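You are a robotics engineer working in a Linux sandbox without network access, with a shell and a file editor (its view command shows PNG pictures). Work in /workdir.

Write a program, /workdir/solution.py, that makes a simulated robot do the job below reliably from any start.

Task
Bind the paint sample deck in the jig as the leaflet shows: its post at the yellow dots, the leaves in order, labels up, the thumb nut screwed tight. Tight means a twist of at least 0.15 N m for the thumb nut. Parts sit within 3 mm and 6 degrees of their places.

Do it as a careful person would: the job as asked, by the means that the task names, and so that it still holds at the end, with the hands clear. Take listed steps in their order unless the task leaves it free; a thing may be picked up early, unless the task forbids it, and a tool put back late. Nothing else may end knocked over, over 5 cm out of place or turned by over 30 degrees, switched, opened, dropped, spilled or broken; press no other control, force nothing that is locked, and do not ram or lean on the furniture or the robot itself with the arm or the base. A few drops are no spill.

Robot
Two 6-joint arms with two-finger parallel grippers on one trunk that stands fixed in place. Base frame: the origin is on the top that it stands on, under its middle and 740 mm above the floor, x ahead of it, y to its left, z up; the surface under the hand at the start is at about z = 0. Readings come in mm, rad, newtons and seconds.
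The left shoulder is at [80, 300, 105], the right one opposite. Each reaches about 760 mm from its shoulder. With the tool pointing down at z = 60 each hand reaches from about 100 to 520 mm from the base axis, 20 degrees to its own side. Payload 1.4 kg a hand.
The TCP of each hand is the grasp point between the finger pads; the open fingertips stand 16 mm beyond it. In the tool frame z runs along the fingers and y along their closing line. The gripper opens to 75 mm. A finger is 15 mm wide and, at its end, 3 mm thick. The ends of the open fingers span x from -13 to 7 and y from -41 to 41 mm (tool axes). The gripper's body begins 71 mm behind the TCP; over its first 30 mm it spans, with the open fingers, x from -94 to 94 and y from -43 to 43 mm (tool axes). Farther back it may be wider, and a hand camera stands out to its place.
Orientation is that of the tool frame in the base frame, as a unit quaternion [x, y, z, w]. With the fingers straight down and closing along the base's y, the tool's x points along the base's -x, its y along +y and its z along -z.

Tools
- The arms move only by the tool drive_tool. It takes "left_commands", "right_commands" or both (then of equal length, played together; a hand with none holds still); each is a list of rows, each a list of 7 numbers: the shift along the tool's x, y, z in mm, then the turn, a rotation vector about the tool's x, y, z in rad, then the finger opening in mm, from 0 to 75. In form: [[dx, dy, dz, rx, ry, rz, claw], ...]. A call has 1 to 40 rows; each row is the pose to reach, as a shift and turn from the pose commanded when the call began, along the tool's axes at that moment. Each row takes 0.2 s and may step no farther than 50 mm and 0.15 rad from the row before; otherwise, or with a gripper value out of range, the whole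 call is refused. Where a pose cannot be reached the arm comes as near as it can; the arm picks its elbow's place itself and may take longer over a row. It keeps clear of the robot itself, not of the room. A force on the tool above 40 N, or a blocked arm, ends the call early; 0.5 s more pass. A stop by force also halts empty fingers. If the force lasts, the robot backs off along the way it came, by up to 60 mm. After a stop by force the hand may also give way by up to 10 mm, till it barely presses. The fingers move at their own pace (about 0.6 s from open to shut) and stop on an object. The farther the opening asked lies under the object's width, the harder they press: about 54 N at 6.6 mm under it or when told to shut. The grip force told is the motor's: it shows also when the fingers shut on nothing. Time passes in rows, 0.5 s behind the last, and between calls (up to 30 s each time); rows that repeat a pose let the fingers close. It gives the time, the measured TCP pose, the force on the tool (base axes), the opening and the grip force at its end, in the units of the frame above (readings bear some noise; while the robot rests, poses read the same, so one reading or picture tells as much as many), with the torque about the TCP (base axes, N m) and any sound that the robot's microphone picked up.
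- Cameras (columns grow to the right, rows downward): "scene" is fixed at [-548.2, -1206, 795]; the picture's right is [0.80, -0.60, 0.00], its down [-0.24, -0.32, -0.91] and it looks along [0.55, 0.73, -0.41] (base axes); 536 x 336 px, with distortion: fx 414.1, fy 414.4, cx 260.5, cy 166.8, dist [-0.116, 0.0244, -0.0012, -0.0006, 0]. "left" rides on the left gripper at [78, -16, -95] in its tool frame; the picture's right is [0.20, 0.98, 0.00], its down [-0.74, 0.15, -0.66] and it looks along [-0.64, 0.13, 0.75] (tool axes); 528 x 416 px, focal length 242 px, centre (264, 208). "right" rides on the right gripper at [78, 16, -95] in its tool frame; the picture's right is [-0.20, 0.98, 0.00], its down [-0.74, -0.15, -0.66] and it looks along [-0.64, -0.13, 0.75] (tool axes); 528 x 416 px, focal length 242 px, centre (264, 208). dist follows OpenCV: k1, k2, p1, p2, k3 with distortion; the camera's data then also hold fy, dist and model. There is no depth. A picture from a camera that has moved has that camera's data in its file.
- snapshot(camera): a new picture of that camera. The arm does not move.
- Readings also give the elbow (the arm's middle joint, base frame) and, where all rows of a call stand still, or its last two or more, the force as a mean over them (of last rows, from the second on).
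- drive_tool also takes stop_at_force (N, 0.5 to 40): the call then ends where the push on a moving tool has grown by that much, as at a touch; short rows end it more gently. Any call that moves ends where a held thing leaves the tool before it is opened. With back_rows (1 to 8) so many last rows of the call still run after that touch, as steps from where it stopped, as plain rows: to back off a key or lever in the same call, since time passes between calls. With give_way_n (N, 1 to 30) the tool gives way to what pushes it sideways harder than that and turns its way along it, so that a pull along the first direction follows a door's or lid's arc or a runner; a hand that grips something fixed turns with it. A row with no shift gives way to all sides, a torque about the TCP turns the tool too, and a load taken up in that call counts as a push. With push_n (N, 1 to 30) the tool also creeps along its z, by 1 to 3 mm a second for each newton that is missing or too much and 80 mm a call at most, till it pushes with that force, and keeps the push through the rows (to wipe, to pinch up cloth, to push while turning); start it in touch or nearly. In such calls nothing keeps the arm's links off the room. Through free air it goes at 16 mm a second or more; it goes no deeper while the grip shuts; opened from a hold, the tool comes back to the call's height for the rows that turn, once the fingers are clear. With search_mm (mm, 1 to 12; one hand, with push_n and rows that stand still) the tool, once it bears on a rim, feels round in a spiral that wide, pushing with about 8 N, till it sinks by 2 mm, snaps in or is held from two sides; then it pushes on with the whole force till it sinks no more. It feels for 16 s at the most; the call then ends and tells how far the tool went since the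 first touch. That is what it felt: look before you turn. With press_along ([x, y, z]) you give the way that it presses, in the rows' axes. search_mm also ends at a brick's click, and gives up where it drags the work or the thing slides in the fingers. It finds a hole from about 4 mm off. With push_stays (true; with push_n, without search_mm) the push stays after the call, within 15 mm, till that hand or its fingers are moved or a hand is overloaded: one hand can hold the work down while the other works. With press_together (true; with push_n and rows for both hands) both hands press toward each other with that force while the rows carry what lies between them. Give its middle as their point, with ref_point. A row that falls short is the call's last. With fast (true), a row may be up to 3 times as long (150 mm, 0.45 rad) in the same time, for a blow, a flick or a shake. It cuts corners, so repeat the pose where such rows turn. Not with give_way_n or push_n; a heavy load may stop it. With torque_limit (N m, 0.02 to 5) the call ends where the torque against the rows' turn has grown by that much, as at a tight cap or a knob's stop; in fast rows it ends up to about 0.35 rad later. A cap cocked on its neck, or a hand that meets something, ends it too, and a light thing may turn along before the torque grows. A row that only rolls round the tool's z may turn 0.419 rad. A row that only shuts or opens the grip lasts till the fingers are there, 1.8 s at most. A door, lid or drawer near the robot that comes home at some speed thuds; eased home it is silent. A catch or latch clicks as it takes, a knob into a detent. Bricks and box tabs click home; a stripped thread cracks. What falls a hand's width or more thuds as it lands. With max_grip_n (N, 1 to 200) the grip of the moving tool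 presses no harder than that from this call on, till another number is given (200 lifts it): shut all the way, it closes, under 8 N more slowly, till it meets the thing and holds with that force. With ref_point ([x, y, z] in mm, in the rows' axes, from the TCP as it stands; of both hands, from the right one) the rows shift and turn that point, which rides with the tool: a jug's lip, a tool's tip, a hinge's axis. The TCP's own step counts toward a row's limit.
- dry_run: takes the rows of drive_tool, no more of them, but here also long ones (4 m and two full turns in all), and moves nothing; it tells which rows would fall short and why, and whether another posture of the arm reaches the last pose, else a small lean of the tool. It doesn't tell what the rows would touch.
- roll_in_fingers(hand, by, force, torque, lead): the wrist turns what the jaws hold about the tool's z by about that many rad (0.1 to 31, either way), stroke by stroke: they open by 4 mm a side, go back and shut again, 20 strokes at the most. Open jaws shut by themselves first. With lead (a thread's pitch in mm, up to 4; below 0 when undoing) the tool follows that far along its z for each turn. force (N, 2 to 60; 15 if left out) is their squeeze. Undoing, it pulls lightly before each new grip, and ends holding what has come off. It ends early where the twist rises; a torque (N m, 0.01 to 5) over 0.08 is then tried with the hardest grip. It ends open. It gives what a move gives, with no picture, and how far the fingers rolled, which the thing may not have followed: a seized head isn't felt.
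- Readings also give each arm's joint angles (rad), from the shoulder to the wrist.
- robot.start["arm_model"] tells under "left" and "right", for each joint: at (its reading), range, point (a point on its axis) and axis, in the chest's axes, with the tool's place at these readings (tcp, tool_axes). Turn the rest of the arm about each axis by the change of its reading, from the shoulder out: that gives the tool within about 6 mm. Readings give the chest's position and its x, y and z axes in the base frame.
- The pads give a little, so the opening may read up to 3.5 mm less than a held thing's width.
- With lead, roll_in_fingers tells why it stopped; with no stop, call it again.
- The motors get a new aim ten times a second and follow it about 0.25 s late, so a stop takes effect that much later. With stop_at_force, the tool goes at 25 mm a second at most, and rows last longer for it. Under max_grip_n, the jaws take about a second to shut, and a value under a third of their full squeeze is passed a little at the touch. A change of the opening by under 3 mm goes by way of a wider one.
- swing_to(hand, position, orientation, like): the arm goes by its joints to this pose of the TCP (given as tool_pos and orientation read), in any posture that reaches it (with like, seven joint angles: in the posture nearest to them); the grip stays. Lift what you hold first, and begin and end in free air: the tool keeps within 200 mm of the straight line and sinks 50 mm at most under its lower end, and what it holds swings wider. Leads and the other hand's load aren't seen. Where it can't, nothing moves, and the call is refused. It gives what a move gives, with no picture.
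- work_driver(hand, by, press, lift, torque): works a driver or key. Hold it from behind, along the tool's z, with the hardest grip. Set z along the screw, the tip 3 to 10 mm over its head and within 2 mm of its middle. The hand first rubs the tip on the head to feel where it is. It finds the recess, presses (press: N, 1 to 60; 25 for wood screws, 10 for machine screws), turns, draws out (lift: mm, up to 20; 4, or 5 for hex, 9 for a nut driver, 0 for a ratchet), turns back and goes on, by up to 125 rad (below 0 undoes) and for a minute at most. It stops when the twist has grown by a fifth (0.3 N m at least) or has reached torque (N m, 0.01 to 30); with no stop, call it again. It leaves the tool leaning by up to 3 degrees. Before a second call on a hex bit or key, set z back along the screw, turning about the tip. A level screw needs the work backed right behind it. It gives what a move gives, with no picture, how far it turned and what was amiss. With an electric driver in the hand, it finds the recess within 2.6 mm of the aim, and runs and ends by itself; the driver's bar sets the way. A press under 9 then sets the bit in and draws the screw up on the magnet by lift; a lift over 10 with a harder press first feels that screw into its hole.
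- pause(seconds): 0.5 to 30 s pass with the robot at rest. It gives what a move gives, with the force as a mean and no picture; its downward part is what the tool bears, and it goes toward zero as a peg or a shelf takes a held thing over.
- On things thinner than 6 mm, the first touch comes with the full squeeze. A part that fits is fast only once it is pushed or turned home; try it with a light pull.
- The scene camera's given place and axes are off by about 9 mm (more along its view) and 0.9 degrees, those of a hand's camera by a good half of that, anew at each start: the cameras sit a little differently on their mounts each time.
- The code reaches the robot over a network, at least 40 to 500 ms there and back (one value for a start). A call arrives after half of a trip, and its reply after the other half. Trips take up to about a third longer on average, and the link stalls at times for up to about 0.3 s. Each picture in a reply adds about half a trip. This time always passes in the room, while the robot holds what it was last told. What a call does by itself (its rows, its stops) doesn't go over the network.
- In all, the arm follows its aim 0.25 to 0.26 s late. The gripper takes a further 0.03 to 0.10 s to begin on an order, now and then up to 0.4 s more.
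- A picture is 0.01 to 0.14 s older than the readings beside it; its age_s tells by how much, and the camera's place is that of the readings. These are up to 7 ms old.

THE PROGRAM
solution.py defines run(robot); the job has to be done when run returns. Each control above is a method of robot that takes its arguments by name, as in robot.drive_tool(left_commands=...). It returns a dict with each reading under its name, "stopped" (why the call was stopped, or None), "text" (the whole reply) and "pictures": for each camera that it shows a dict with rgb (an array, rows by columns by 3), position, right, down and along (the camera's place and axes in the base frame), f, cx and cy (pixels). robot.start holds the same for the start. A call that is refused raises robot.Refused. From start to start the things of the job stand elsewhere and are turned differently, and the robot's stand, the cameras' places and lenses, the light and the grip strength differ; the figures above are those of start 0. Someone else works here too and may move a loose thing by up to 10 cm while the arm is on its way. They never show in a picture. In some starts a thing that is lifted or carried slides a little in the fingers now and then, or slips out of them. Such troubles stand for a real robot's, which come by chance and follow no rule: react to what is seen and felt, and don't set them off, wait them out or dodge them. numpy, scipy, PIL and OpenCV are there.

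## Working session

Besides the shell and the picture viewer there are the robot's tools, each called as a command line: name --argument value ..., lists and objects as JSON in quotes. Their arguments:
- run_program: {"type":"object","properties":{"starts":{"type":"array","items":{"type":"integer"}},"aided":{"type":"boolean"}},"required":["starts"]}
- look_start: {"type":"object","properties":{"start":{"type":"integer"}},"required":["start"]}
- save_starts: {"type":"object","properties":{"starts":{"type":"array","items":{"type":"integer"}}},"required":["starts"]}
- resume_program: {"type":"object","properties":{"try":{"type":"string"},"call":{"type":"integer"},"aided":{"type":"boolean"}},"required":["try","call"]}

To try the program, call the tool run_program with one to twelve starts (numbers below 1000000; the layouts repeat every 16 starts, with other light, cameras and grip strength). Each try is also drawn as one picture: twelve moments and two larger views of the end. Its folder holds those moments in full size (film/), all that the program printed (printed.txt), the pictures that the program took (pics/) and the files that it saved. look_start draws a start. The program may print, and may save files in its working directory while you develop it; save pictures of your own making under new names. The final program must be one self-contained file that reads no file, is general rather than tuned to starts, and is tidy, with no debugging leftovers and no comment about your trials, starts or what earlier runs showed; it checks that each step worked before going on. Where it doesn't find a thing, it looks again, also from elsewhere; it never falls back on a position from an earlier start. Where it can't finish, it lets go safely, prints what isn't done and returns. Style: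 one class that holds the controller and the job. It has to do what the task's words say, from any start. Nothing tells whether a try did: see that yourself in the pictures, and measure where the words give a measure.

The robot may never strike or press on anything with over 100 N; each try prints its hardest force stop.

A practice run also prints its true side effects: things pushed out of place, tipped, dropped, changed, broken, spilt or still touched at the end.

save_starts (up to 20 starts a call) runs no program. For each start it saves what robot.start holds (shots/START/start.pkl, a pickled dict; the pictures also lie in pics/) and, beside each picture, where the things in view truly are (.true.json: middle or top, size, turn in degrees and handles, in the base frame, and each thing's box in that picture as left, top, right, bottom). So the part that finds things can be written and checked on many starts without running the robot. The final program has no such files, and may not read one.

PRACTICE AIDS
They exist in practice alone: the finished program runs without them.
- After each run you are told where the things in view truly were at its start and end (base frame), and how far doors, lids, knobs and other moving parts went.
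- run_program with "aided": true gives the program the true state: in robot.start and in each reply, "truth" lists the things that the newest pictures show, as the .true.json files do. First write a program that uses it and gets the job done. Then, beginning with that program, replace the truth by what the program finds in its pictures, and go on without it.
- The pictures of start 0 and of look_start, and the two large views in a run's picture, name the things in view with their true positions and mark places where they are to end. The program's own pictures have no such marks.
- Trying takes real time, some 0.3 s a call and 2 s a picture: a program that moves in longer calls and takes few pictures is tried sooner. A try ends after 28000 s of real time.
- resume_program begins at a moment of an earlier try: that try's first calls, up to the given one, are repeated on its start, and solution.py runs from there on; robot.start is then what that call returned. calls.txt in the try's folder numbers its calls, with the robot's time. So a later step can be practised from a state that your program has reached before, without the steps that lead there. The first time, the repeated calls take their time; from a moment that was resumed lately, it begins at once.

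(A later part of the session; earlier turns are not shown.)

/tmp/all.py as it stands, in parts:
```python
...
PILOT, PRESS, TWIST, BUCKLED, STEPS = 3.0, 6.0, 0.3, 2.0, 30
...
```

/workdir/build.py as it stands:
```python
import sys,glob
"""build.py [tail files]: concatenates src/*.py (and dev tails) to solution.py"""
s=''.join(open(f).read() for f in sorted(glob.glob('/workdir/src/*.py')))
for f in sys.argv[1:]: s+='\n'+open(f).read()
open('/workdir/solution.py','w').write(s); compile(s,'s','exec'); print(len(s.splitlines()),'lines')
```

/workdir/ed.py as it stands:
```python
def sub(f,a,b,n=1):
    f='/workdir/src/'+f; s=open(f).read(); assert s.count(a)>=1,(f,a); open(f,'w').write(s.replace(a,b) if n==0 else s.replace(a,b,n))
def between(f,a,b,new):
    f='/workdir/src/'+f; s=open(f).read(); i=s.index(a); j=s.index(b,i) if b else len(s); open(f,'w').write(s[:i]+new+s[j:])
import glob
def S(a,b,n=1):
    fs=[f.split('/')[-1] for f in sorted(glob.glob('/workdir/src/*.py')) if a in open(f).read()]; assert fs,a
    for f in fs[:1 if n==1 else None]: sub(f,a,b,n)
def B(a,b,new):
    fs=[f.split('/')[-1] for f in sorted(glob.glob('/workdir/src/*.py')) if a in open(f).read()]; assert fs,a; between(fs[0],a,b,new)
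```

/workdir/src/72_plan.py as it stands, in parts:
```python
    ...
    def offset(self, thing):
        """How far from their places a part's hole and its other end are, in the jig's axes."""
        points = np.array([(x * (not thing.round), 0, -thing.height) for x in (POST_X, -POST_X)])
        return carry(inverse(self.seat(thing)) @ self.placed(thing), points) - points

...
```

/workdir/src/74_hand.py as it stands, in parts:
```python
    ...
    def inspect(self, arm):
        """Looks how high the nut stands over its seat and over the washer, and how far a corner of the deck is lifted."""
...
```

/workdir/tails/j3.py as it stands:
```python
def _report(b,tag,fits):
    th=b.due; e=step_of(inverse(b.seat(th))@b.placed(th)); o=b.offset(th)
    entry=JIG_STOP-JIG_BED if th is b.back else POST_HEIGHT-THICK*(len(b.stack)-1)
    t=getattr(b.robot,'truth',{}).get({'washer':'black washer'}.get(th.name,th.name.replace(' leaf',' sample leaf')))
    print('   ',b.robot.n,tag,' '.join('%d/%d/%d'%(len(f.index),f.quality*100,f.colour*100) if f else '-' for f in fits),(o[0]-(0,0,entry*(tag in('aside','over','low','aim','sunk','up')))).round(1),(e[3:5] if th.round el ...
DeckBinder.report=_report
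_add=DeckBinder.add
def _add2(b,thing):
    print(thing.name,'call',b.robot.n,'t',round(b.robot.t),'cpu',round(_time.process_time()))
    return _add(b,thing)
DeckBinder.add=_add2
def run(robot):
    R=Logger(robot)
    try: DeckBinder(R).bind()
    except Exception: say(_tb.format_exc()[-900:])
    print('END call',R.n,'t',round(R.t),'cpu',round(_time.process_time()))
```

```bash
cd /workdir && cut -c1-150 runs/050_start383/dev.txt | head -100
```

```text
thumb nut call 4 t 656 cpu 1
  dry (row 12: the arm would meet the other arm; short by 31.0 mm and 0.227 rad; another posture
  plan right 167 145 [309.22 -63.68  -1.76] 179 [ 0.  3. -2.] 19.0
Trouble: the thumb nut slipped out of the fingers.
   at 20
  plan right 164 160 [312.42 -62.84  -4.55] 178 [ 0. -2. -1.] 19.0
    33 lifted 47/80/95 168/77/96 - [  22.6 -138.4  -18.4] [ 125.8 -127.7] [310.0, -67.0, 33.0] -48.0
  grip [ 1.1  0.8 -3.6 -0.2  0.4 -0.3] 24.1 in hand [ 0.9  0.2 -4.  -0.5  1.3  0.2] 0.81
  stage [255.67 -44.9   12.03] -127.60374673072145
  #34 STOP drive_tool stopped in row 10 (right hand): the held thing left the tool; the commanded pose is now the measured one
Trouble: the thumb nut slipped out of the fingers.
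   at 36
  plan right 90 10 [ 324.44 -117.36   13.93] 16 [ -1.  -1. -11.] 19.0
    47 lifted 43/100/99 - - [  36.2 -192.2  -25.8] [-10.8 -19.9] [325.0, -119.0, 36.0] 79.0
  grip [-0.2  1.   0.4 -0.1 -0.1  0.2] 24.8 in hand [-1.1  0.2  1.4 -0.3 -0.4  0.2] 1.0
    49 aside 43/86/88 332/82/97 - [ 2.4 -1.9 18.4] [-0.5 -0.1] [288.0, 68.0, 91.0] 119.0
    51 over 43/83/83 332/83/99 10/80/100 [ 1.  -0.6  5.4] [-0.6 -0.3] [287.0, 70.0, 77.0] 120.0
    60 aim 43/79/90 324/83/97 - [-1.9 -2.6  1.5] [-0.6  0.1] [284.0, 68.0, 73.0] 120.0
        miss [-0.2  0.3]
    62 sunk 43/86/83 324/82/97 - [-1.9 -2.9 -0.3] [-0.9 -0.1] [284.0, 67.0, 72.0] 120.0
  FELT [-0.03  0.05 -0.05]
    64 up 43/88/91 326/80/97 14/78/100 [-1.  -1.   7.4] [0.5 0.3] [285.0, 69.0, 79.0] 120.0
    69 aim 43/76/82 332/80/99 - [0.3 0.6 4.4] [-0.4  0. ] [286.0, 71.0, 76.0] 120.0
        miss [-0.   0.1]
    71 sunk 43/93/82 325/79/93 - [ 0.7  0.4 -1.9] [-1.3 -0.5] [286.0, 71.0, 70.0] 120.0
    76 done 69/82/95 142/77/93 - [0.3 0.7 6.2] [ 0.1 -0.4] [286.0, 70.0, 69.0] -60.0
  tighten left 110.0 -110.0 0
    79 above 67/95/98 267/75/94 - [0.4 0.1 5.6] [-0.2 -0.2] [286.0, 70.0, 69.0] -60.0
    81 stroke 68/94/95 246/80/92 - [ 0.5 -0.3  5.4] [-0.3  0.1] [286.0, 70.0, 69.0] -60.0
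      gap 4.7 lift 1.0
      width 24.6 twist 0.0 idle []
    89 stroke 68/95/96 247/81/93 - [ 0.7 -0.9  5.4] [-0.4  0.2] [286.0, 69.0, 68.0] 82.0
      gap 4.6 lift 1.1
      width 23.9 twist 0.0 idle [0.07]
    97 stroke 68/95/94 245/80/93 - [ 0.9 -0.2  5.1] [-0.4  0.3] [287.0, 70.0, 67.0] -133.0
      gap 4.1 lift 1.6
      width 23.9 twist 0.0 idle [0.07]
    105 stroke 68/95/96 245/78/93 - [ 1.2 -0.4  4.4] [-0.3  0.4] [287.0, 70.0, 67.0] 5.0
      gap 3.5 lift 1.2
      width 24.4 twist 0.0 idle [0.05]
    115 stroke 68/89/96 247/80/92 - [ 0.7 -0.2  3.8] [-0.2  0.5] [286.0, 70.0, 66.0] 144.0
      gap 2.7 lift 1.3
      width 24.6 twist 0.0 idle [0.05]
    124 stroke 68/94/97 247/81/93 - [ 1.1 -0.3  2.9] [-0.1  0.5] [287.0, 70.0, 66.0] -75.0
      gap 1.6 lift 1.6
  SQUARE (180, 0) [-74.84   0.6   53.78] [75.14 -1.1  55.15]
    126 above 68/95/99 120/96/89 - [ 1.1 -0.   2.7] [-0.1  0.4] [287.0, 70.0, 66.0] -75.0
      width 45.8
  tighten left 110.0 -110.0 0
    133 above 68/94/98 266/77/94 - [ 1.  -0.2  2.5] [-0.1  0.4] [287.0, 69.0, 66.0] -75.0
    135 stroke 68/95/91 255/78/92 - [ 1.1 -0.5  2.3] [-0.2  0.5] [287.0, 69.0, 66.0] -75.0
      gap 1.0 lift 1.7
      width 24.8 twist -0.07 idle []
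    143 stroke 68/95/93 242/80/92 - [ 0.8 -0.6  2.2] [-0.1  0.6] [287.0, 70.0, 65.0] 65.0
      gap 0.9 lift 1.6
      width 24.8 twist 0.01 idle [0.08]
    152 stroke 68/95/95 249/80/92 - [ 0.8 -0.6  1.8] [0.1 0.7] [287.0, 70.0, 64.0] -153.0
      gap 1.2 lift 1.2
      width 24.6 twist 0.03 idle [0.04]
    161 stroke 68/92/94 249/80/92 - [ 1.  -0.8  1. ] [0.  0.7] [287.0, 69.0, 64.0] -12.0
      gap 0.3 lift 0.9
      width 24.1 twist 0.02 idle [0.08]
    170 stroke 68/88/93 254/81/93 - [ 0.7 -0.8  0.6] [0.  0.7] [287.0, 70.0, 63.0] 130.0
      gap 0.6 lift 1.1
      width 23.3 twist 0.07 idle [0.04]
  #175 STOP drive_tool stopped in row 7 (left hand): the torque grew by the amount asked; the commanded pose is now the measured one
    180 stroke 68/89/94 256/82/93 - [ 0.4 -0.8  0.5] [-0.1  0.7] [286.0, 70.0, 63.0] 75.0
      gap 0.3 lift 0.7
      width 23.5 twist 0.11 idle [0.07]
  #186 STOP drive_tool stopped in row 3 (left hand): the torque grew by the amount asked; the commanded pose is now the measured one
    191 stroke 68/88/93 241/78/92 - [ 0.2 -0.   0.5] [0.  0.6] [286.0, 70.0, 63.0] 70.0
      gap -0.2 lift 0.8
      width 24.4 twist 0.31 idle [0.05]
    197 stroke 68/91/98 189/81/91 - [-0.1 -0.7  0. ] [-0.2  0.6] [286.0, 69.0, 63.0] 68.0
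      gap 0.5 lift 1.4
thumb nut True
END call 199 t 1034 cpu 21
```

```bash
cd /workdir && for d in runs/03[12]_*; do grep -h " stroke " $d/dev.txt | tail -2 | sed 's/.*stroke [^[]*\[/[/' | awk -F'[][]' '{printf "[%s]",$2}'; echo -n ' '; done | fold -w 200; python3 - <<'EOF'
from ed import *
S("PILOT, PRESS, TWIST, BUCKLED, STEPS = 3.0, 6.0, 0.3, 2.0, 30","PILOT, PRESS, TWIST, BUCKLED, STEPS = 3.0, 6.0, 0.3, 3.3, 30")
S("        if abs(label_end[2] - post_end[2]) > BUCKLED:","        if self.undone and abs(label_end[2] - post_end[2]) > 1.8:")
S("and how far a corner of the deck is lifted.\"\"\"","and how far the deck has risen and leaned aside.\"\"\"")
S("        return max(self.offset(self.nut)[0, 2], 0.0), gap, lift\n","        _, aside, height = self.offset(self.nut)[0]\n        return max(height, 0.0), gap, lift + abs(aside)\n")
S("height, gap, lift = self.inspect(arm)","height, gap, buckle = self.inspect(arm)")
S('"lift", round(lift, 1))','"buckle", round(buckle, 1))')
S("            if gap < 1.8 and not self.squared:","            if height + gap < 3 and not self.squared:")
S("if gap < 1.8 and lift > BUCKLED + 0.3 * self.undone and self.undone < 2:","if gap < 2 and buckle > BUCKLED and self.undone < 2:")
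EOF
python3 build.py tails/log.py tails/j3.py; cp -r src old/src_051; cat ovw.sh
```

```text
 [-0.1  1.   1.4][1.4 4.6 2.8] [ 0.7 -1.3  0.9][ 0.8 -1.2  0.5] [ 0.2 -0.8  1.1][-0.6 -0.5  0.8] [ 1.2 -0.7  0.8][1.  0.2 0.6] [ 1.5 -0.5  0.8][ 0.5 -0.2  0.3] [ 1.4 -1.1  0.9][ 0.7 -1.   0.7] [ 1.2 -
0.9  1. ][0.5 1.9 2.3] [-0.3 -0.1 -3.7][-0.2 -0.1 -3.6] 1606 lines
#!/bin/bash
for r in "$@"; do for d in runs/$r*; do echo "=== $d"; grep -E "^[a-zA-Z]|Trouble|MISS|STOP|REFUSED|REGAINED|EXCESS|stage|PUSH|RESEAT|height|Error" $d/dev.txt | uniq -c | cut -c6-150 | awk '/ call [0-9]+ t /{printf "%s %s | ", $2, $(NF-4); next} {print}' | head -${N:-40}; echo; done; done
```

run_program --starts '[400,401,403,407,408,409,411,415]'

```text
start 400: the program ran to its end; ended at 614 s after 426 calls; force stops 0; side effects: none; picture: runs/051_start400/film.png
truly, at the start (base frame, mm): binding jig middle [330.0, 50.0, 31.0], turned -90.0 degrees; back cover middle [594.0, -219.0, 20.0], turned 169.0 degrees; purple sample leaf middle [282.0, 293.0, 20.0], turned -80.0 degrees; blue sample leaf middle [385.0, -213.0, 20.0], turned 180.0 degrees; teal sample leaf middle [260.0, 427.0, 20.0], turned -80.0 degrees; green sample leaf middle [305.0, 159.0, 20.0], turned -80.0 degrees; yellow sample leaf middle [521.0, -213.0, 20.0], turned 180.0 degrees; orange sample leaf middle [271.0, 360.0, 20.0], turned -80.0 degrees; red sample leaf middle [293.0, 226.0, 20.0], turned -80.0 degrees; front cover middle [317.0, -213.0, 20.0], turned 180.0 degrees; thumb nut middle [239.0, -223.0, 15.0], turned -122.0 degrees; cover board middle [385.0, -213.0, 12.0], turned 180.0 degrees; leaf board middle [282.0, 293.0, 9.0], turned -80.0 degrees; blue printed t-shirt middle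 [415.0, -437.0, 37.0], its own corners (two of the hem, then the upper outer ends) [[335.0, -445.0, 6.0], [408.0, -429.0, 5.0], [461.0, -537.0, 5.0], [359.0, -367.0, 5.0]], the middle of its top edge [507.0, -461.0, 6.0], 20% lying open; shirt tub middle [420.0, -450.0, 45.0], turned -90.0 degrees; sample deck leaflet middle [558.0, 125.0, 133.0], turned -87.0 degrees
truly, at the end (base frame, mm): binding jig middle [330.0, 50.0, 31.0], turned -90.0 degrees; back cover middle [330.0, 50.0, 45.0], turned -91.0 degrees; purple sample leaf middle [330.0, 50.0, 31.0], turned -90.0 degrees; blue sample leaf middle [330.0, 50.0, 34.0], turned -90.0 degrees; teal sample leaf middle [330.0, 50.0, 37.0], turned -90.0 degrees; green sample leaf middle [330.0, 50.0, 40.0], turned -90.0 degrees; yellow sample leaf middle [330.0, 50.0, 43.0], turned -90.0 degrees; orange sample leaf middle [330.0, 50.0, 46.0], turned -90.0 degrees; red sample leaf middle [330.0, 50.0, 49.0], turned -90.0 degrees; front cover middle [330.0, 50.0, 52.0], turned -90.0 degrees; black washer middle [387.0, 49.0, 55.0], turned 172.0 degrees; thumb nut middle [387.0, 49.0, 63.0], turned -88.0 degrees; leaf board middle [282.0, 293.0, 9.0], turned -80.0 degrees; cover board middle [385.0, -213.0, 12.0], turned -180.0 degrees; blue printed t-shirt middle [415.0, -437.0, 37.0], its own corners (two of the hem, then the upper outer ends) [[335.0, -445.0, 6.0], [408.0, -429.0, 5.0], [461.0, -537.0, 5.0], [359.0, -367.0, 5.0]], the middle of its top edge [507.0, -461.0, 6.0], 20% lying open; shirt tub middle [420.0, -450.0, 45.0], turned -90.0 degrees

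start 401: the program ran to its end; ended at 1219 s after 944 calls; force stops 0; side effects: none; picture: runs/051_start401/film.png
truly, at the start (base frame, mm): binding jig middle [330.0, 50.0, 31.0], turned -90.0 degrees; back cover middle [453.0, -213.0, 38.0], turned 180.0 degrees; purple sample leaf middle [309.0, 300.0, 20.0], turned -96.0 degrees; blue sample leaf middle [385.0, -213.0, 20.0], turned 180.0 degrees; teal sample leaf middle [323.0, 435.0, 20.0], turned -96.0 degrees; green sample leaf middle [294.0, 165.0, 20.0], turned -96.0 degrees; yellow sample leaf middle [521.0, -213.0, 20.0], turned 180.0 degrees; orange sample leaf middle [316.0, 368.0, 20.0], turned -96.0 degrees; red sample leaf middle [301.0, 233.0, 20.0], turned -96.0 degrees; front cover middle [317.0, -213.0, 20.0], turned 180.0 degrees; thumb nut middle [151.0, -316.0, 7.0], turned -171.0 degrees; leaf board middle [309.0, 300.0, 9.0], turned -96.0 degrees; cover board middle [385.0, -213.0, 12.0], turned 180.0 degrees; blue printed t-shirt middle [415.0, -437.0, 37.0], its own corners (two of the hem, then the upper outer ends) [[335.0, -445.0, 6.0], [408.0, -429.0, 5.0], [461.0, -537.0, 5.0], [359.0, -367.0, 5.0]], the middle of its top edge [507.0, -461.0, 6.0], 20% lying open; shirt tub middle [420.0, -450.0, 45.0], turned -90.0 degrees; sample deck leaflet middle [549.0, 157.0, 133.0], turned -93.0 degrees
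truly, at the end (base frame, mm): binding jig middle [330.0, 50.0, 31.0], turned -90.0 degrees; back cover middle [330.0, 50.0, 45.0], turned -91.0 degrees; purple sample leaf middle [330.0, 50.0, 31.0], turned -91.0 degrees; blue sample leaf middle [330.0, 50.0, 34.0], turned -91.0 degrees; teal sample leaf middle [330.0, 50.0, 37.0], turned -90.0 degrees; green sample leaf middle [330.0, 50.0, 40.0], turned -90.0 degrees; yellow sample leaf middle [330.0, 50.0, 43.0], turned -90.0 degrees; orange sample leaf middle [330.0, 50.0, 46.0], turned -90.0 degrees; red sample leaf middle [330.0, 50.0, 49.0], turned -90.0 degrees; front cover middle [330.0, 50.0, 52.0], turned -90.0 degrees; black washer middle [387.0, 49.0, 55.0], turned 153.0 degrees; thumb nut middle [387.0, 49.0, 63.0], turned -30.0 degrees; leaf board middle [309.0, 300.0, 9.0], turned -96.0 degrees; cover board middle [385.0, -213.0, 12.0], turned -180.0 degrees; blue printed t-shirt middle [415.0, -437.0, 37.0], its own corners (two of the hem, then the upper outer ends) [[335.0, -445.0, 6.0], [408.0, -429.0, 5.0], [461.0, -537.0, 5.0], [359.0, -367.0, 5.0]], the middle of its top edge [507.0, -461.0, 6.0], 20% lying open; shirt tub middle [420.0, -450.0, 45.0], turned -90.0 degrees
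truly, parts that move: yellow gift box front wall turns from 90 (shut) to 0 (open) degrees: -0 at the start, -0 to -0 on the way, -0 at the end; yellow gift box back wall turns from 90 (shut) to 0 (open) degrees: -0 at the start, -0 to -0 on the way, -0 at the end; yellow gift box lid turns from 90 (shut) to 0 (open) degrees: -0 at the start, -0 to -0 on the way, -0 at the end

start 403: the program ran to its end; ended at 867 s after 471 calls; force stops 0; side effects: none; picture: runs/051_start403/film.png
truly, at the start (base frame, mm): binding jig middle [330.0, 50.0, 31.0], turned -90.0 degrees; back cover middle [600.0, -210.0, 20.0], turned -7.0 degrees; purple sample leaf middle [272.0, 307.0, 20.0], turned -78.0 degrees; blue sample leaf middle [385.0, -213.0, 20.0], turned -180.0 degrees; teal sample leaf middle [244.0, 440.0, 20.0], turned -78.0 degrees; green sample leaf middle [301.0, 174.0, 20.0], turned -78.0 degrees; yellow sample leaf middle [521.0, -213.0, 20.0], turned -180.0 degrees; orange sample leaf middle [258.0, 374.0, 20.0], turned -78.0 degrees; red sample leaf middle [287.0, 241.0, 20.0], turned -78.0 degrees; front cover middle [317.0, -213.0, 20.0], turned -180.0 degrees; thumb nut middle [226.0, -261.0, 15.0], turned -45.0 degrees; cover board middle [385.0, -213.0, 12.0], turned -180.0 degrees; blue printed t-shirt middle [415.0, -437.0, 37.0], its own corners (two of the hem, then the upper outer ends) [[335.0, -445.0, 6.0], [408.0, -429.0, 5.0], [461.0, -537.0, 5.0], [359.0, -367.0, 5.0]], the middle of its top edge [507.0, -461.0, 6.0], 20% lying open; leaf board middle [272.0, 307.0, 9.0], turned -78.0 degrees; shirt tub middle [420.0, -450.0, 45.0], turned -90.0 degrees; sample deck leaflet middle [564.0, 135.0, 133.0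], turned -92.0 degrees
truly, at the end (base frame, mm): binding jig middle [330.0, 50.0, 31.0], turned -90.0 degrees; back cover middle [330.0, 50.0, 45.0], turned -91.0 degrees; purple sample leaf middle [330.0, 50.0, 31.0], turned -90.0 degrees; blue sample leaf middle [330.0, 50.0, 34.0], turned -91.0 degrees; teal sample leaf middle [330.0, 50.0, 37.0], turned -90.0 degrees; green sample leaf middle [329.0, 50.0, 40.0], turned -91.0 degrees; yellow sample leaf middle [330.0, 50.0, 43.0], turned -91.0 degrees; orange sample leaf middle [330.0, 50.0, 46.0], turned -91.0 degrees; red sample leaf middle [330.0, 49.0, 49.0], turned -90.0 degrees; front cover middle [330.0, 49.0, 52.0], turned -90.0 degrees; black washer middle [387.0, 49.0, 55.0], turned 154.0 degrees; thumb nut middle [387.0, 49.0, 63.0], turned -88.0 degrees; leaf board middle [272.0, 307.0, 9.0], turned -78.0 degrees; cover board middle [385.0, -213.0, 12.0], turned -180.0 degrees; blue printed t-shirt middle [415.0, -437.0, 37.0], its own corners (two of the hem, then the upper outer ends) [[335.0, -445.0, 6.0], [408.0, -429.0, 5.0], [461.0, -537.0, 5.0], [359.0, -367.0, 5.0]], the middle of its top edge [507.0, -461.0, 6.0], 20% lying open; shirt tub middle [420.0, -450.0, 45.0], turned -90.0 degrees

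start 407: the program ran to its end; ended at 764 s after 554 calls; force stops 0; side effects: none; picture: runs/051_start407/film.png
truly, at the start (base frame, mm): binding jig middle [280.0, 50.0, 31.0], turned -90.0 degrees; back cover middle [116.0, -105.0, 20.0], turned 169.0 degrees; purple sample leaf middle [247.0, 310.0, 20.0], turned -89.0 degrees; blue sample leaf middle [333.0, -216.0, 20.0], turned -177.0 degrees; teal sample leaf middle [244.0, 446.0, 20.0], turned -89.0 degrees; green sample leaf middle [250.0, 174.0, 20.0], turned -89.0 degrees; yellow sample leaf middle [469.0, -210.0, 20.0], turned -177.0 degrees; orange sample leaf middle [245.0, 378.0, 20.0], turned -89.0 degrees; red sample leaf middle [248.0, 242.0, 20.0], turned -89.0 degrees; front cover middle [265.0, -220.0, 20.0], turned -177.0 degrees; thumb nut middle [168.0, -242.0, 15.0], turned 141.0 degrees; cover board middle [333.0, -216.0, 12.0], turned -177.0 degrees; blue printed t-shirt middle [365.0, -437.0, 37.0], its own corners (two of the hem, then the upper outer ends) [[285.0, -445.0, 6.0], [358.0, -429.0, 5.0], [411.0, -537.0, 5.0], [309.0, -367.0, 5.0]], the middle of its top edge [457.0, -461.0, 6.0], 20% lying open; shirt tub middle [370.0, -450.0, 45.0], turned -90.0 degrees; sample deck leaflet middle [508.0, 147.0, 133.0], turned -85.0 degrees; leaf board middle [247.0, 310.0, 9.0], turned -89.0 degrees
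truly, at the end (base frame, mm): binding jig middle [280.0, 50.0, 31.0], turned -90.0 degrees; back cover middle [279.0, 50.0, 45.0], turned -91.0 degrees; purple sample leaf middle [280.0, 50.0, 31.0], turned -91.0 degrees; blue sample leaf middle [280.0, 50.0, 34.0], turned -91.0 degrees; teal sample leaf middle [280.0, 50.0, 37.0], turned -91.0 degrees; green sample leaf middle [280.0, 50.0, 40.0], turned -90.0 degrees; yellow sample leaf middle [280.0, 50.0, 43.0], turned -90.0 degrees; orange sample leaf middle [280.0, 50.0, 46.0], turned -90.0 degrees; red sample leaf middle [280.0, 50.0, 49.0], turned -90.0 degrees; front cover middle [280.0, 50.0, 52.0], turned -90.0 degrees; black washer middle [336.0, 50.0, 55.0], turned -146.0 degrees; thumb nut middle [336.0, 49.0, 63.0], turned -112.0 degrees; leaf board middle [247.0, 310.0, 9.0], turned -89.0 degrees; cover board middle [333.0, -216.0, 12.0], turned -177.0 degrees; blue printed t-shirt middle [365.0, -437.0, 37.0], its own corners (two of the hem, then the upper outer ends) [[285.0, -445.0, 6.0], [358.0, -429.0, 5.0], [411.0, -537.0, 5.0], [309.0, -367.0, 5.0]], the middle of its top edge [457.0, -461.0, 6.0], 20% lying open; shirt tub middle [370.0, -450.0, 45.0], turned -90.0 degrees

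start 408: the program ran to its end; ended at 854 s after 530 calls; force stops 0; side effects: none; picture: runs/051_start408/film.png
truly, at the start (base frame, mm): binding jig middle [330.0, 50.0, 31.0], turned -90.0 degrees; back cover middle [182.0, -190.0, 25.0], turned 150.0 degrees; purple sample leaf middle [311.0, 312.0, 20.0], turned -85.0 degrees; blue sample leaf middle [380.0, -213.0, 20.0], turned -179.0 degrees; teal sample leaf middle [300.0, 447.0, 20.0], turned -85.0 degrees; green sample leaf middle [322.0, 176.0, 20.0], turned -85.0 degrees; yellow sample leaf middle [516.0, -211.0, 20.0], turned -179.0 degrees; orange sample leaf middle [306.0, 380.0, 20.0], turned -85.0 degrees; red sample leaf middle [316.0, 244.0, 20.0], turned -85.0 degrees; front cover middle [313.0, -214.0, 20.0], turned -179.0 degrees; black washer middle [242.0, -181.0, 20.0], turned -179.0 degrees; thumb nut middle [245.0, -357.0, 7.0], turned -61.0 degrees; cover board middle [380.0, -213.0, 12.0], turned -179.0 degrees; leaf board middle [311.0, 312.0, 9.0], turned -85.0 degrees; blue printed t-shirt middle [415.0, -437.0, 37.0], its own corners (two of the hem, then the upper outer ends) [[335.0, -445.0, 6.0], [408.0, -429.0, 5.0], [461.0, -537.0, 5.0], [359.0, -367.0, 5.0]], the middle of its top edge [507.0, -461.0, 6.0], 20% lying open; shirt tub middle [420.0, -450.0, 45.0], turned -90.0 degrees
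truly, at the end (base frame, mm): binding jig middle [330.0, 50.0, 31.0], turned -90.0 degrees; back cover middle [330.0, 50.0, 45.0], turned -91.0 degrees; purple sample leaf middle [331.0, 50.0, 31.0], turned -91.0 degrees; blue sample leaf middle [330.0, 50.0, 34.0], turned -91.0 degrees; teal sample leaf middle [329.0, 50.0, 37.0], turned -91.0 degrees; green sample leaf middle [329.0, 50.0, 40.0], turned -91.0 degrees; yellow sample leaf middle [329.0, 50.0, 43.0], turned -91.0 degrees; orange sample leaf middle [329.0, 50.0, 46.0], turned -90.0 degrees; red sample leaf middle [329.0, 50.0, 49.0], turned -90.0 degrees; front cover middle [329.0, 50.0, 52.0], turned -90.0 degrees; black washer middle [386.0, 49.0, 55.0], turned 162.0 degrees; thumb nut middle [387.0, 49.0, 63.0], turned -178.0 degrees; leaf board middle [311.0, 312.0, 9.0], turned -85.0 degrees; cover board middle [380.0, -213.0, 12.0], turned -179.0 degrees; blue printed t-shirt middle [415.0, -437.0, 37.0], its own corners (two of the hem, then the upper outer ends) [[335.0, -445.0, 6.0], [408.0, -429.0, 5.0], [461.0, -537.0, 5.0], [359.0, -367.0, 5.0]], the middle of its top edge [507.0, -461.0, 6.0], 20% lying open; shirt tub middle [420.0, -450.0, 45.0], turned -90.0 degrees

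start 409: the program ran to its end; ended at 1031 s after 604 calls; force stops 0; side effects: none; picture: runs/051_start409/film.png
truly, at the start (base frame, mm): binding jig middle [330.0, 50.0, 31.0], turned -90.0 degrees; back cover middle [453.0, -213.0, 38.0], turned 180.0 degrees; purple sample leaf middle [331.0, 297.0, 20.0], turned -93.0 degrees; blue sample leaf middle [385.0, -213.0, 20.0], turned 180.0 degrees; teal sample leaf middle [337.0, 433.0, 20.0], turned -93.0 degrees; green sample leaf middle [325.0, 161.0, 20.0], turned -93.0 degrees; yellow sample leaf middle [521.0, -213.0, 20.0], turned 180.0 degrees; orange sample leaf middle [334.0, 365.0, 20.0], turned -93.0 degrees; red sample leaf middle [328.0, 229.0, 20.0], turned -93.0 degrees; front cover middle [317.0, -213.0, 20.0], turned 180.0 degrees; black washer middle [247.0, -178.0, 20.0], turned 180.0 degrees; thumb nut middle [261.0, -306.0, 10.0], turned -151.0 degrees; leaf board middle [331.0, 297.0, 9.0], turned -93.0 degrees; cover board middle [385.0, -213.0, 12.0], turned 180.0 degrees; blue printed t-shirt middle [415.0, -437.0, 37.0], its own corners (two of the hem, then the upper outer ends) [[335.0, -445.0, 6.0], [408.0, -429.0, 5.0], [461.0, -537.0, 5.0], [359.0, -367.0, 5.0]], the middle of its top edge [507.0, -461.0, 6.0], 20% lying open; shirt tub middle [420.0, -450.0, 45.0], turned -90.0 degrees
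truly, at the end (base frame, mm): binding jig middle [330.0, 50.0, 31.0], turned -90.0 degrees; back cover middle [330.0, 50.0, 45.0], turned -91.0 degrees; purple sample leaf middle [330.0, 50.0, 31.0], turned -90.0 degrees; blue sample leaf middle [329.0, 50.0, 34.0], turned -90.0 degrees; teal sample leaf middle [329.0, 50.0, 37.0], turned -90.0 degrees; green sample leaf middle [329.0, 50.0, 40.0], turned -90.0 degrees; yellow sample leaf middle [329.0, 50.0, 43.0], turned -90.0 degrees; orange sample leaf middle [329.0, 50.0, 46.0], turned -90.0 degrees; red sample leaf middle [329.0, 50.0, 49.0], turned -90.0 degrees; front cover middle [329.0, 50.0, 52.0], turned -90.0 degrees; black washer middle [386.0, 50.0, 55.0], turned -127.0 degrees; thumb nut middle [387.0, 49.0, 63.0], turned 101.0 degrees; leaf board middle [331.0, 297.0, 9.0], turned -93.0 degrees; cover board middle [385.0, -213.0, 12.0], turned 180.0 degrees; blue printed t-shirt middle [415.0, -437.0, 37.0], its own corners (two of the hem, then the upper outer ends) [[335.0, -445.0, 6.0], [408.0, -429.0, 5.0], [461.0, -537.0, 5.0], [359.0, -367.0, 5.0]], the middle of its top edge [507.0, -461.0, 6.0], 20% lying open; shirt tub middle [420.0, -450.0, 45.0], turned -90.0 degrees

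start 411: the program ran to its end; ended at 694 s after 451 calls; force stops 0; side effects: none; picture: runs/051_start411/film.png
truly, at the start (base frame, mm): binding jig middle [353.0, 42.0, 31.0], turned -106.0 degrees; back cover middle [440.0, -256.0, 37.0], turned -177.0 degrees; purple sample leaf middle [317.0, 303.0, 20.0], turned -88.0 degrees; blue sample leaf middle [385.0, -213.0, 20.0], turned -180.0 degrees; teal sample leaf middle [312.0, 439.0, 20.0], turned -88.0 degrees; green sample leaf middle [322.0, 167.0, 20.0], turned -88.0 degrees; yellow sample leaf middle [521.0, -213.0, 20.0], turned -180.0 degrees; orange sample leaf middle [314.0, 371.0, 20.0], turned -88.0 degrees; red sample leaf middle [319.0, 235.0, 20.0], turned -88.0 degrees; front cover middle [317.0, -213.0, 20.0], turned -180.0 degrees; thumb nut middle [246.0, -275.0, 15.0], turned -142.0 degrees; cover board middle [385.0, -213.0, 12.0], turned 180.0 degrees; leaf board middle [317.0, 303.0, 9.0], turned -88.0 degrees; blue printed t-shirt middle [415.0, -437.0, 37.0], its own corners (two of the hem, then the upper outer ends) [[335.0, -445.0, 6.0], [408.0, -429.0, 5.0], [461.0, -537.0, 5.0], [359.0, -367.0, 5.0]], the middle of its top edge [507.0, -461.0, 6.0], 20% lying open; shirt tub middle [420.0, -450.0, 45.0], turned -90.0 degrees; sample deck leaflet middle [570.0, 120.0, 133.0], turned -90.0 degrees
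truly, at the end (base frame, mm): binding jig middle [353.0, 42.0, 31.0], turned -106.0 degrees; back cover middle [352.0, 42.0, 45.0], turned -106.0 degrees; purple sample leaf middle [352.0, 42.0, 31.0], turned -106.0 degrees; blue sample leaf middle [352.0, 42.0, 34.0], turned -107.0 degrees; teal sample leaf middle [352.0, 42.0, 37.0], turned -107.0 degrees; green sample leaf middle [352.0, 42.0, 40.0], turned -107.0 degrees; yellow sample leaf middle [352.0, 42.0, 43.0], turned -106.0 degrees; orange sample leaf middle [352.0, 42.0, 46.0], turned -106.0 degrees; red sample leaf middle [352.0, 42.0, 49.0], turned -106.0 degrees; front cover middle [352.0, 42.0, 52.0], turned -106.0 degrees; black washer middle [407.0, 26.0, 55.0], turned -178.0 degrees; thumb nut middle [407.0, 26.0, 63.0], turned -46.0 degrees; leaf board middle [317.0, 303.0, 9.0], turned -88.0 degrees; cover board middle [385.0, -213.0, 12.0], turned -180.0 degrees; blue printed t-shirt middle [415.0, -437.0, 37.0], its own corners (two of the hem, then the upper outer ends) [[335.0, -445.0, 6.0], [408.0, -429.0, 5.0], [461.0, -537.0, 5.0], [359.0, -367.0, 5.0]], the middle of its top edge [507.0, -461.0, 6.0], 20% lying open; shirt tub middle [420.0, -450.0, 45.0], turned -90.0 degrees

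start 415: the program ran to its end; ended at 815 s after 575 calls; force stops 0; side effects: none; picture: runs/051_start415/film.png
truly, at the start (base frame, mm): binding jig middle [280.0, 50.0, 31.0], turned -90.0 degrees; back cover middle [109.0, -143.0, 23.0], turned 131.0 degrees; purple sample leaf middle [281.0, 307.0, 20.0], turned -94.0 degrees; blue sample leaf middle [335.0, -213.0, 20.0], turned -180.0 degrees; teal sample leaf middle [290.0, 443.0, 20.0], turned -94.0 degrees; green sample leaf middle [273.0, 172.0, 20.0], turned -94.0 degrees; yellow sample leaf middle [471.0, -213.0, 20.0], turned -180.0 degrees; orange sample leaf middle [286.0, 375.0, 20.0], turned -94.0 degrees; red sample leaf middle [277.0, 239.0, 20.0], turned -94.0 degrees; front cover middle [267.0, -213.0, 20.0], turned -180.0 degrees; thumb nut middle [156.0, -284.0, 10.0], turned -141.0 degrees; cover board middle [335.0, -213.0, 12.0], turned -180.0 degrees; leaf board middle [281.0, 307.0, 9.0], turned -94.0 degrees; blue printed t-shirt middle [365.0, -437.0, 37.0], its own corners (two of the hem, then the upper outer ends) [[285.0, -445.0, 6.0], [358.0, -429.0, 5.0], [411.0, -537.0, 5.0], [309.0, -367.0, 5.0]], the middle of its top edge [457.0, -461.0, 6.0], 20% lying open; sample deck leaflet middle [506.0, 159.0, 133.0], turned -87.0 degrees; shirt tub middle [370.0, -450.0, 45.0], turned -90.0 degrees
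truly, at the end (base frame, mm): binding jig middle [280.0, 50.0, 31.0], turned -90.0 degrees; back cover middle [281.0, 50.0, 45.0], turned -91.0 degrees; purple sample leaf middle [281.0, 50.0, 31.0], turned -90.0 degrees; blue sample leaf middle [280.0, 50.0, 34.0], turned -90.0 degrees; teal sample leaf middle [280.0, 49.0, 37.0], turned -91.0 degrees; green sample leaf middle [280.0, 49.0, 40.0], turned -91.0 degrees; yellow sample leaf middle [280.0, 49.0, 43.0], turned -91.0 degrees; orange sample leaf middle [281.0, 49.0, 46.0], turned -91.0 degrees; red sample leaf middle [281.0, 49.0, 49.0], turned -91.0 degrees; front cover middle [280.0, 50.0, 52.0], turned -91.0 degrees; black washer middle [338.0, 49.0, 55.0], turned 161.0 degrees; thumb nut middle [338.0, 49.0, 63.0], turned 132.0 degrees; leaf board middle [281.0, 307.0, 9.0], turned -94.0 degrees; cover board middle [335.0, -213.0, 12.0], turned -180.0 degrees; blue printed t-shirt middle [365.0, -437.0, 37.0], its own corners (two of the hem, then the upper outer ends) [[285.0, -445.0, 6.0], [358.0, -429.0, 5.0], [411.0, -537.0, 5.0], [309.0, -367.0, 5.0]], the middle of its top edge [457.0, -461.0, 6.0], 20% lying open; shirt tub middle [370.0, -450.0, 45.0], turned -90.0 degrees
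truly, parts that move: yellow gift box left side turns from 90 (shut) to 0 (open) degrees: 0 at the start, 0 to 0 on the way, 0 at the end; yellow gift box left back ear turns from 90 (shut) to 0 (open) degrees: 0 at the start, 0 to 0 on the way, 0 at the end; yellow gift box left lid wing turns from 90 (shut) to 0 (open) degrees: 0 at the start, 0 to 0 on the way, 0 at the end; yellow gift box left front ear turns from 90 (shut) to 0 (open) degrees: -0 at the start, -0 to -0 on the way, -0 at the end
```

```bash
cd /workdir && N=45 ./ovw.sh 051; for d in runs/051_*; do echo $d; grep -E "gap|twist|SQUARE" $d/dev.txt | tail -14 | tr -s ' ' | sed 's/width [0-9.]* //; s/idle.*//' | tr '\n' ' ' | cut -c1-330; echo; done
```

```text
=== runs/051_start400
back 0 | purple 38 | blue 60 | teal 82 | green 111 | yellow 139 | orange 161 | red 189 | front 216 | washer 242 | thumb 269 |  1   #413 STOP drive_tool stopped in row 15 (left hand): the torque grew by the amount asked; the commanded pose is now the measured one
 1 The deck is bound and the thumb nut is tight.
END 426 | 
=== runs/051_start401
back 0 |  1   PUSH [1.2 2.8]
purple 48 | blue 72 | teal 99 | green 121 | yellow 147 | orange 171 | red 202 |  2   RESEAT
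front 258 | washer 286 |  1   MISS [-0.21 -0.17  0.22]
 1   MISS [-0.12 -0.09  0.12]
thumb 327 |  1   stage [232.04 -37.73  19.28] -123.1939461448337
 1   MISS [ 0.04  0.79 -0.68]
 1   MISS [ 0.06  1.05 -0.9 ]
 1   #929 STOP drive_tool stopped in row 10 (left hand): the torque grew by the amount asked; the commanded pose is now the measured one
 1 The deck is bound and the thumb nut is tight.
END 944 | 
=== runs/051_start403
back 0 |  1 Trouble: the back cover isn't where it was.
 1 Trouble: the back cover isn't to be seen.
 3 Trouble: the back cover is out of reach.
 1   stage [168.69   6.23  38.71] -139.90565317242806
purple 82 | blue 105 | teal 129 | green 155 | yellow 183 | orange 212 | red 242 | front 271 | washer 297 | thumb 322 |  1   #456 STOP drive_tool stopped in row 6 (left hand): the torque grew by the amount asked; the commanded pose is now the measured one
 1 The deck is bound and the thumb nut is tight.
END 471 | 
=== runs/051_start407
back 0 |  1   PUSH [1.6 4.1]
 1   PUSH [2.3 4.5]
 1   PUSH [2.7 4.8]
 1   PUSH [2.2 4.5]
 1   PUSH [2.7 4.9]
 1 Trouble: the back cover won't go in.
 1   PUSH [2.7 2.1]
purple 93 | blue 119 |  1   MISS [-0.61  0.05  0.45]
 1   MISS [-0.52  0.05  0.38]
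teal 172 | green 201 | yellow 226 | orange 255 | red 282 | front 312 | washer 338 | thumb 364 |  1   #523 STOP drive_tool stopped in row 8 (left hand): the torque grew by the amount asked; the commanded pose is now the measured one
 1   #532 STOP drive_tool stopped in row 3 (left hand): the torque grew by the amount asked; the commanded pose is now the measured one
 1   #540 STOP drive_tool stopped in row 4 (left hand): the torque grew by the amount asked; the commanded pose is now the measured one
 1 The deck is bound and the thumb nut is tight.
END 554 | 
=== runs/051_start408
back 0 |  1   stage [189.43 -21.95  16.  ] -57.948427680153024
purple 85 | blue 111 |  1 Trouble: the blue leaf slipped out of the fingers.
teal 154 | green 180 | yellow 204 |  1   stage [201.18 -41.95  11.93] -59.96119038458863
orange 246 | red 280 | front 308 | washer 338 | thumb 369 |  1   stage [231.75 -58.08  19.59] -125.29531322024891
 1   #516 STOP drive_tool stopped in row 17 (left hand): the torque grew by the amount asked; the commanded pose is now the measured one
 1 The deck is bound and the thumb nut is tight.
END 530 | 
=== runs/051_start409
back 0 |  1   PUSH [2.1 2.9]
purple 35 | blue 58 | teal 88 | green 112 | yellow 141 | orange 170 | red 203 |  1   MISS [-1.31 -0.18  1.01]
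 1   MISS [-1.33 -0.18  1.03]
 1   MISS [-1.24 -0.17  0.96]
 1   MISS [-1.22 -0.17  0.95]
 1   stage [277.21 -59.93  14.51] 179.80759834363354
 1 Trouble: the red leaf won't go over the post.
 1 Trouble: the red leaf isn't where it was.
front 284 |  1   RESEAT
washer 320 |  1   stage [228.46 -41.65  12.77] -123.18385292716073
 1   MISS [-2.08 -1.66  2.5 ]
 1   MISS [-1.22 -0.98  1.49]
 1   MISS [-1.88 -1.5   2.32]
 1   MISS [-1.65 -1.32  2.03]
 1   stage [258.9  -41.65  18.73] -127.57178559548781
 1 Trouble: the washer won't go over the post.
thumb 423 |  1   stage [264.9  -42.65  18.71] 152.42821440451218
 1   #590 STOP drive_tool stopped in row 16 (left hand): the torque grew by the amount asked; the commanded pose is now the measured one
 1 The deck is bound and the thumb nut is tight.
END 604 | 
=== runs/051_start411
back 0 |  5 Trouble: the back cover isn't where it was.
 1   PUSH [1.4 2.8]
purple 67 | blue 91 | teal 115 | green 138 | yellow 162 |  1   stage [213.52 -35.23  13.97] -16.428541320126314
orange 207 | red 229 | front 252 | washer 275 | thumb 301 |  1   #437 STOP drive_tool stopped in row 17 (left hand): the torque grew by the amount asked; the commanded pose is now the measured one
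 1 The deck is bound and the thumb nut is tight.
END 451 | 
=== runs/051_start415
back 0 |  1   stage [243.3  -59.75  18.07] -179.95482185963834
 1   #28 STOP drive_tool stopped in row 4 (right hand): the held thing left the tool; the commanded pose is now the measured one
 1 Trouble: the back cover slipped out of the fingers.
 1   stage [243.2  -59.84  13.74] 179.95738824462364
 1   PUSH [2.2 4.1]
 1   PUSH [1.6 3.8]
 1   PUSH [1.9 4. ]
 1   PUSH [1.8 4.1]
 1   PUSH [2.  4.1]
 1 Trouble: the back cover won't go in.
purple 117 |  1   MISS [-1.62 -0.23  1.18]
 1   MISS [-1.46 -0.21  1.06]
 1   MISS [-1.28 -0.18  0.93]
blue 174 | teal 200 | green 226 | yellow 247 | orange 270 |  1   MISS [-0.17 -0.03  0.12]
 1   MISS [-0.45 -0.06  0.33]
 1   MISS [-0.48 -0.07  0.35]
red 315 | front 345 | washer 373 |  1   REGAINED [-2.  0. -9.  5. 16. -2.]
thumb 396 |  1   stage [268.39 -44.33  20.9 ] 152.3962532692785
 1   #562 STOP drive_tool stopped in row 12 (left hand): the torque grew by the amount asked; the commanded pose is now the measured one
 1 The deck is bound and the thumb nut is tight.
END 575 | 
runs/051_start400
 twist 0.01   gap 2.6 buckle 1.6  twist 0.01   gap 1.0 buckle 2.6  twist -0.01   gap 0.7 buckle 2.6  SQUARE (180, 0) [-75.25 0.44 53.72] [74.74 -0.43 54.88]  gap -0.2 buckle 2.6  twist -0.05   gap -0.3 buckle 2.2  twist 0.06   gap -0.2 buckle 1.5  twist 0.35   gap 0.8 buckle 2.1 

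runs/051_start401
 twist -0.01   gap 1.8 buckle 1.6  twist -0.02   gap 1.7 buckle 1.1  twist 0.02   gap 0.7 buckle 1.4  SQUARE (180, 0) [-74.5 0.41 53.63] [75.48 -1.63 54.64]  gap -0.2 buckle 1.7  twist -0.09   gap -0.4 buckle 1.7  twist 0.05   gap -0.2 buckle 1.5  twist 0.39   gap 0.8 buckle 1.7 

runs/051_start403
 twist -0.02   gap 2.1 buckle 1.3  twist -0.01   gap 1.3 buckle 1.5  SQUARE (180, 0) [-74.16 -0.32 54.71] [75.84 -1.29 54.01]  gap 1.2 buckle 1.4  twist -0.09   gap 0.8 buckle 1.4  twist 0.04   gap 0.5 buckle 1.2  twist 0.02   gap -0.6 buckle 2.1  twist 0.62   gap 0.7 buckle 1.4 

runs/051_start407
 SQUARE (180, 0) [-74.33 0.41 53.64] [75.64 -2.04 55.07]  gap 0.2 buckle 2.2  twist -0.08   gap -0.1 buckle 1.4  twist 0.01   gap 0.4 buckle 1.1  twist 0.04   gap -0.2 buckle 0.8  twist -0.03   gap -0.5 buckle 1.7  twist 0.17   gap 0.1 buckle 0.8  twist 0.28   gap -0.5 buckle 0.9 

runs/051_start408
 twist -0.06   gap 1.9 buckle 1.9  twist -0.03   gap 0.8 buckle 2.2  SQUARE (180, 0) [-75.06 0.85 53.63] [74.9 -2.58 55.14]  gap 0.1 buckle 2.3  twist -0.11   gap -0.1 buckle 2.0  twist 0.09   gap 0.4 buckle 1.4  twist 0.08   gap -0.8 buckle 2.3  twist 0.3   gap 1.2 buckle 0.9 

runs/051_start409
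 twist -0.0   gap 0.8 buckle 1.7  twist -0.01   gap 1.1 buckle 1.7  twist -0.01   gap 0.8 buckle 1.4  SQUARE (180, 0) [-74.89 -0.58 53.74] [75.11 -0.28 54.37]  gap 0.1 buckle 1.3  twist -0.1   gap 0.0 buckle 1.5  twist 0.03   gap -0.8 buckle 2.8  twist 0.38   gap 0.7 buckle 0.8 

runs/051_start411
 twist 0.01   gap 1.9 buckle 1.4  twist -0.06   gap 1.5 buckle 1.6  twist 0.01   gap 0.8 buckle 1.5  SQUARE (180, 5) [-74.68 -0.27 54.33] [75.32 -0.28 54.61]  gap 0.7 buckle 0.6  twist -0.05   gap 0.5 buckle 1.1  twist 0.05   gap 0.5 buckle 1.1  twist 0.33   gap 0.6 buckle 1.8 

runs/051_start415
 twist 0.02   gap 1.3 buckle 1.7  twist -0.01   gap 1.0 buckle 1.6  SQUARE (180, 0) [-74.84 -1.22 54.48] [75.16 -1.23 54.51]  gap 1.3 buckle 1.4  twist -0.03   gap 1.1 buckle 1.7  twist 0.01   gap 0.5 buckle 1.6  twist -0.01   gap 0.5 buckle 1.8  twist 0.42   gap 0.4 buckle 1.7 
```

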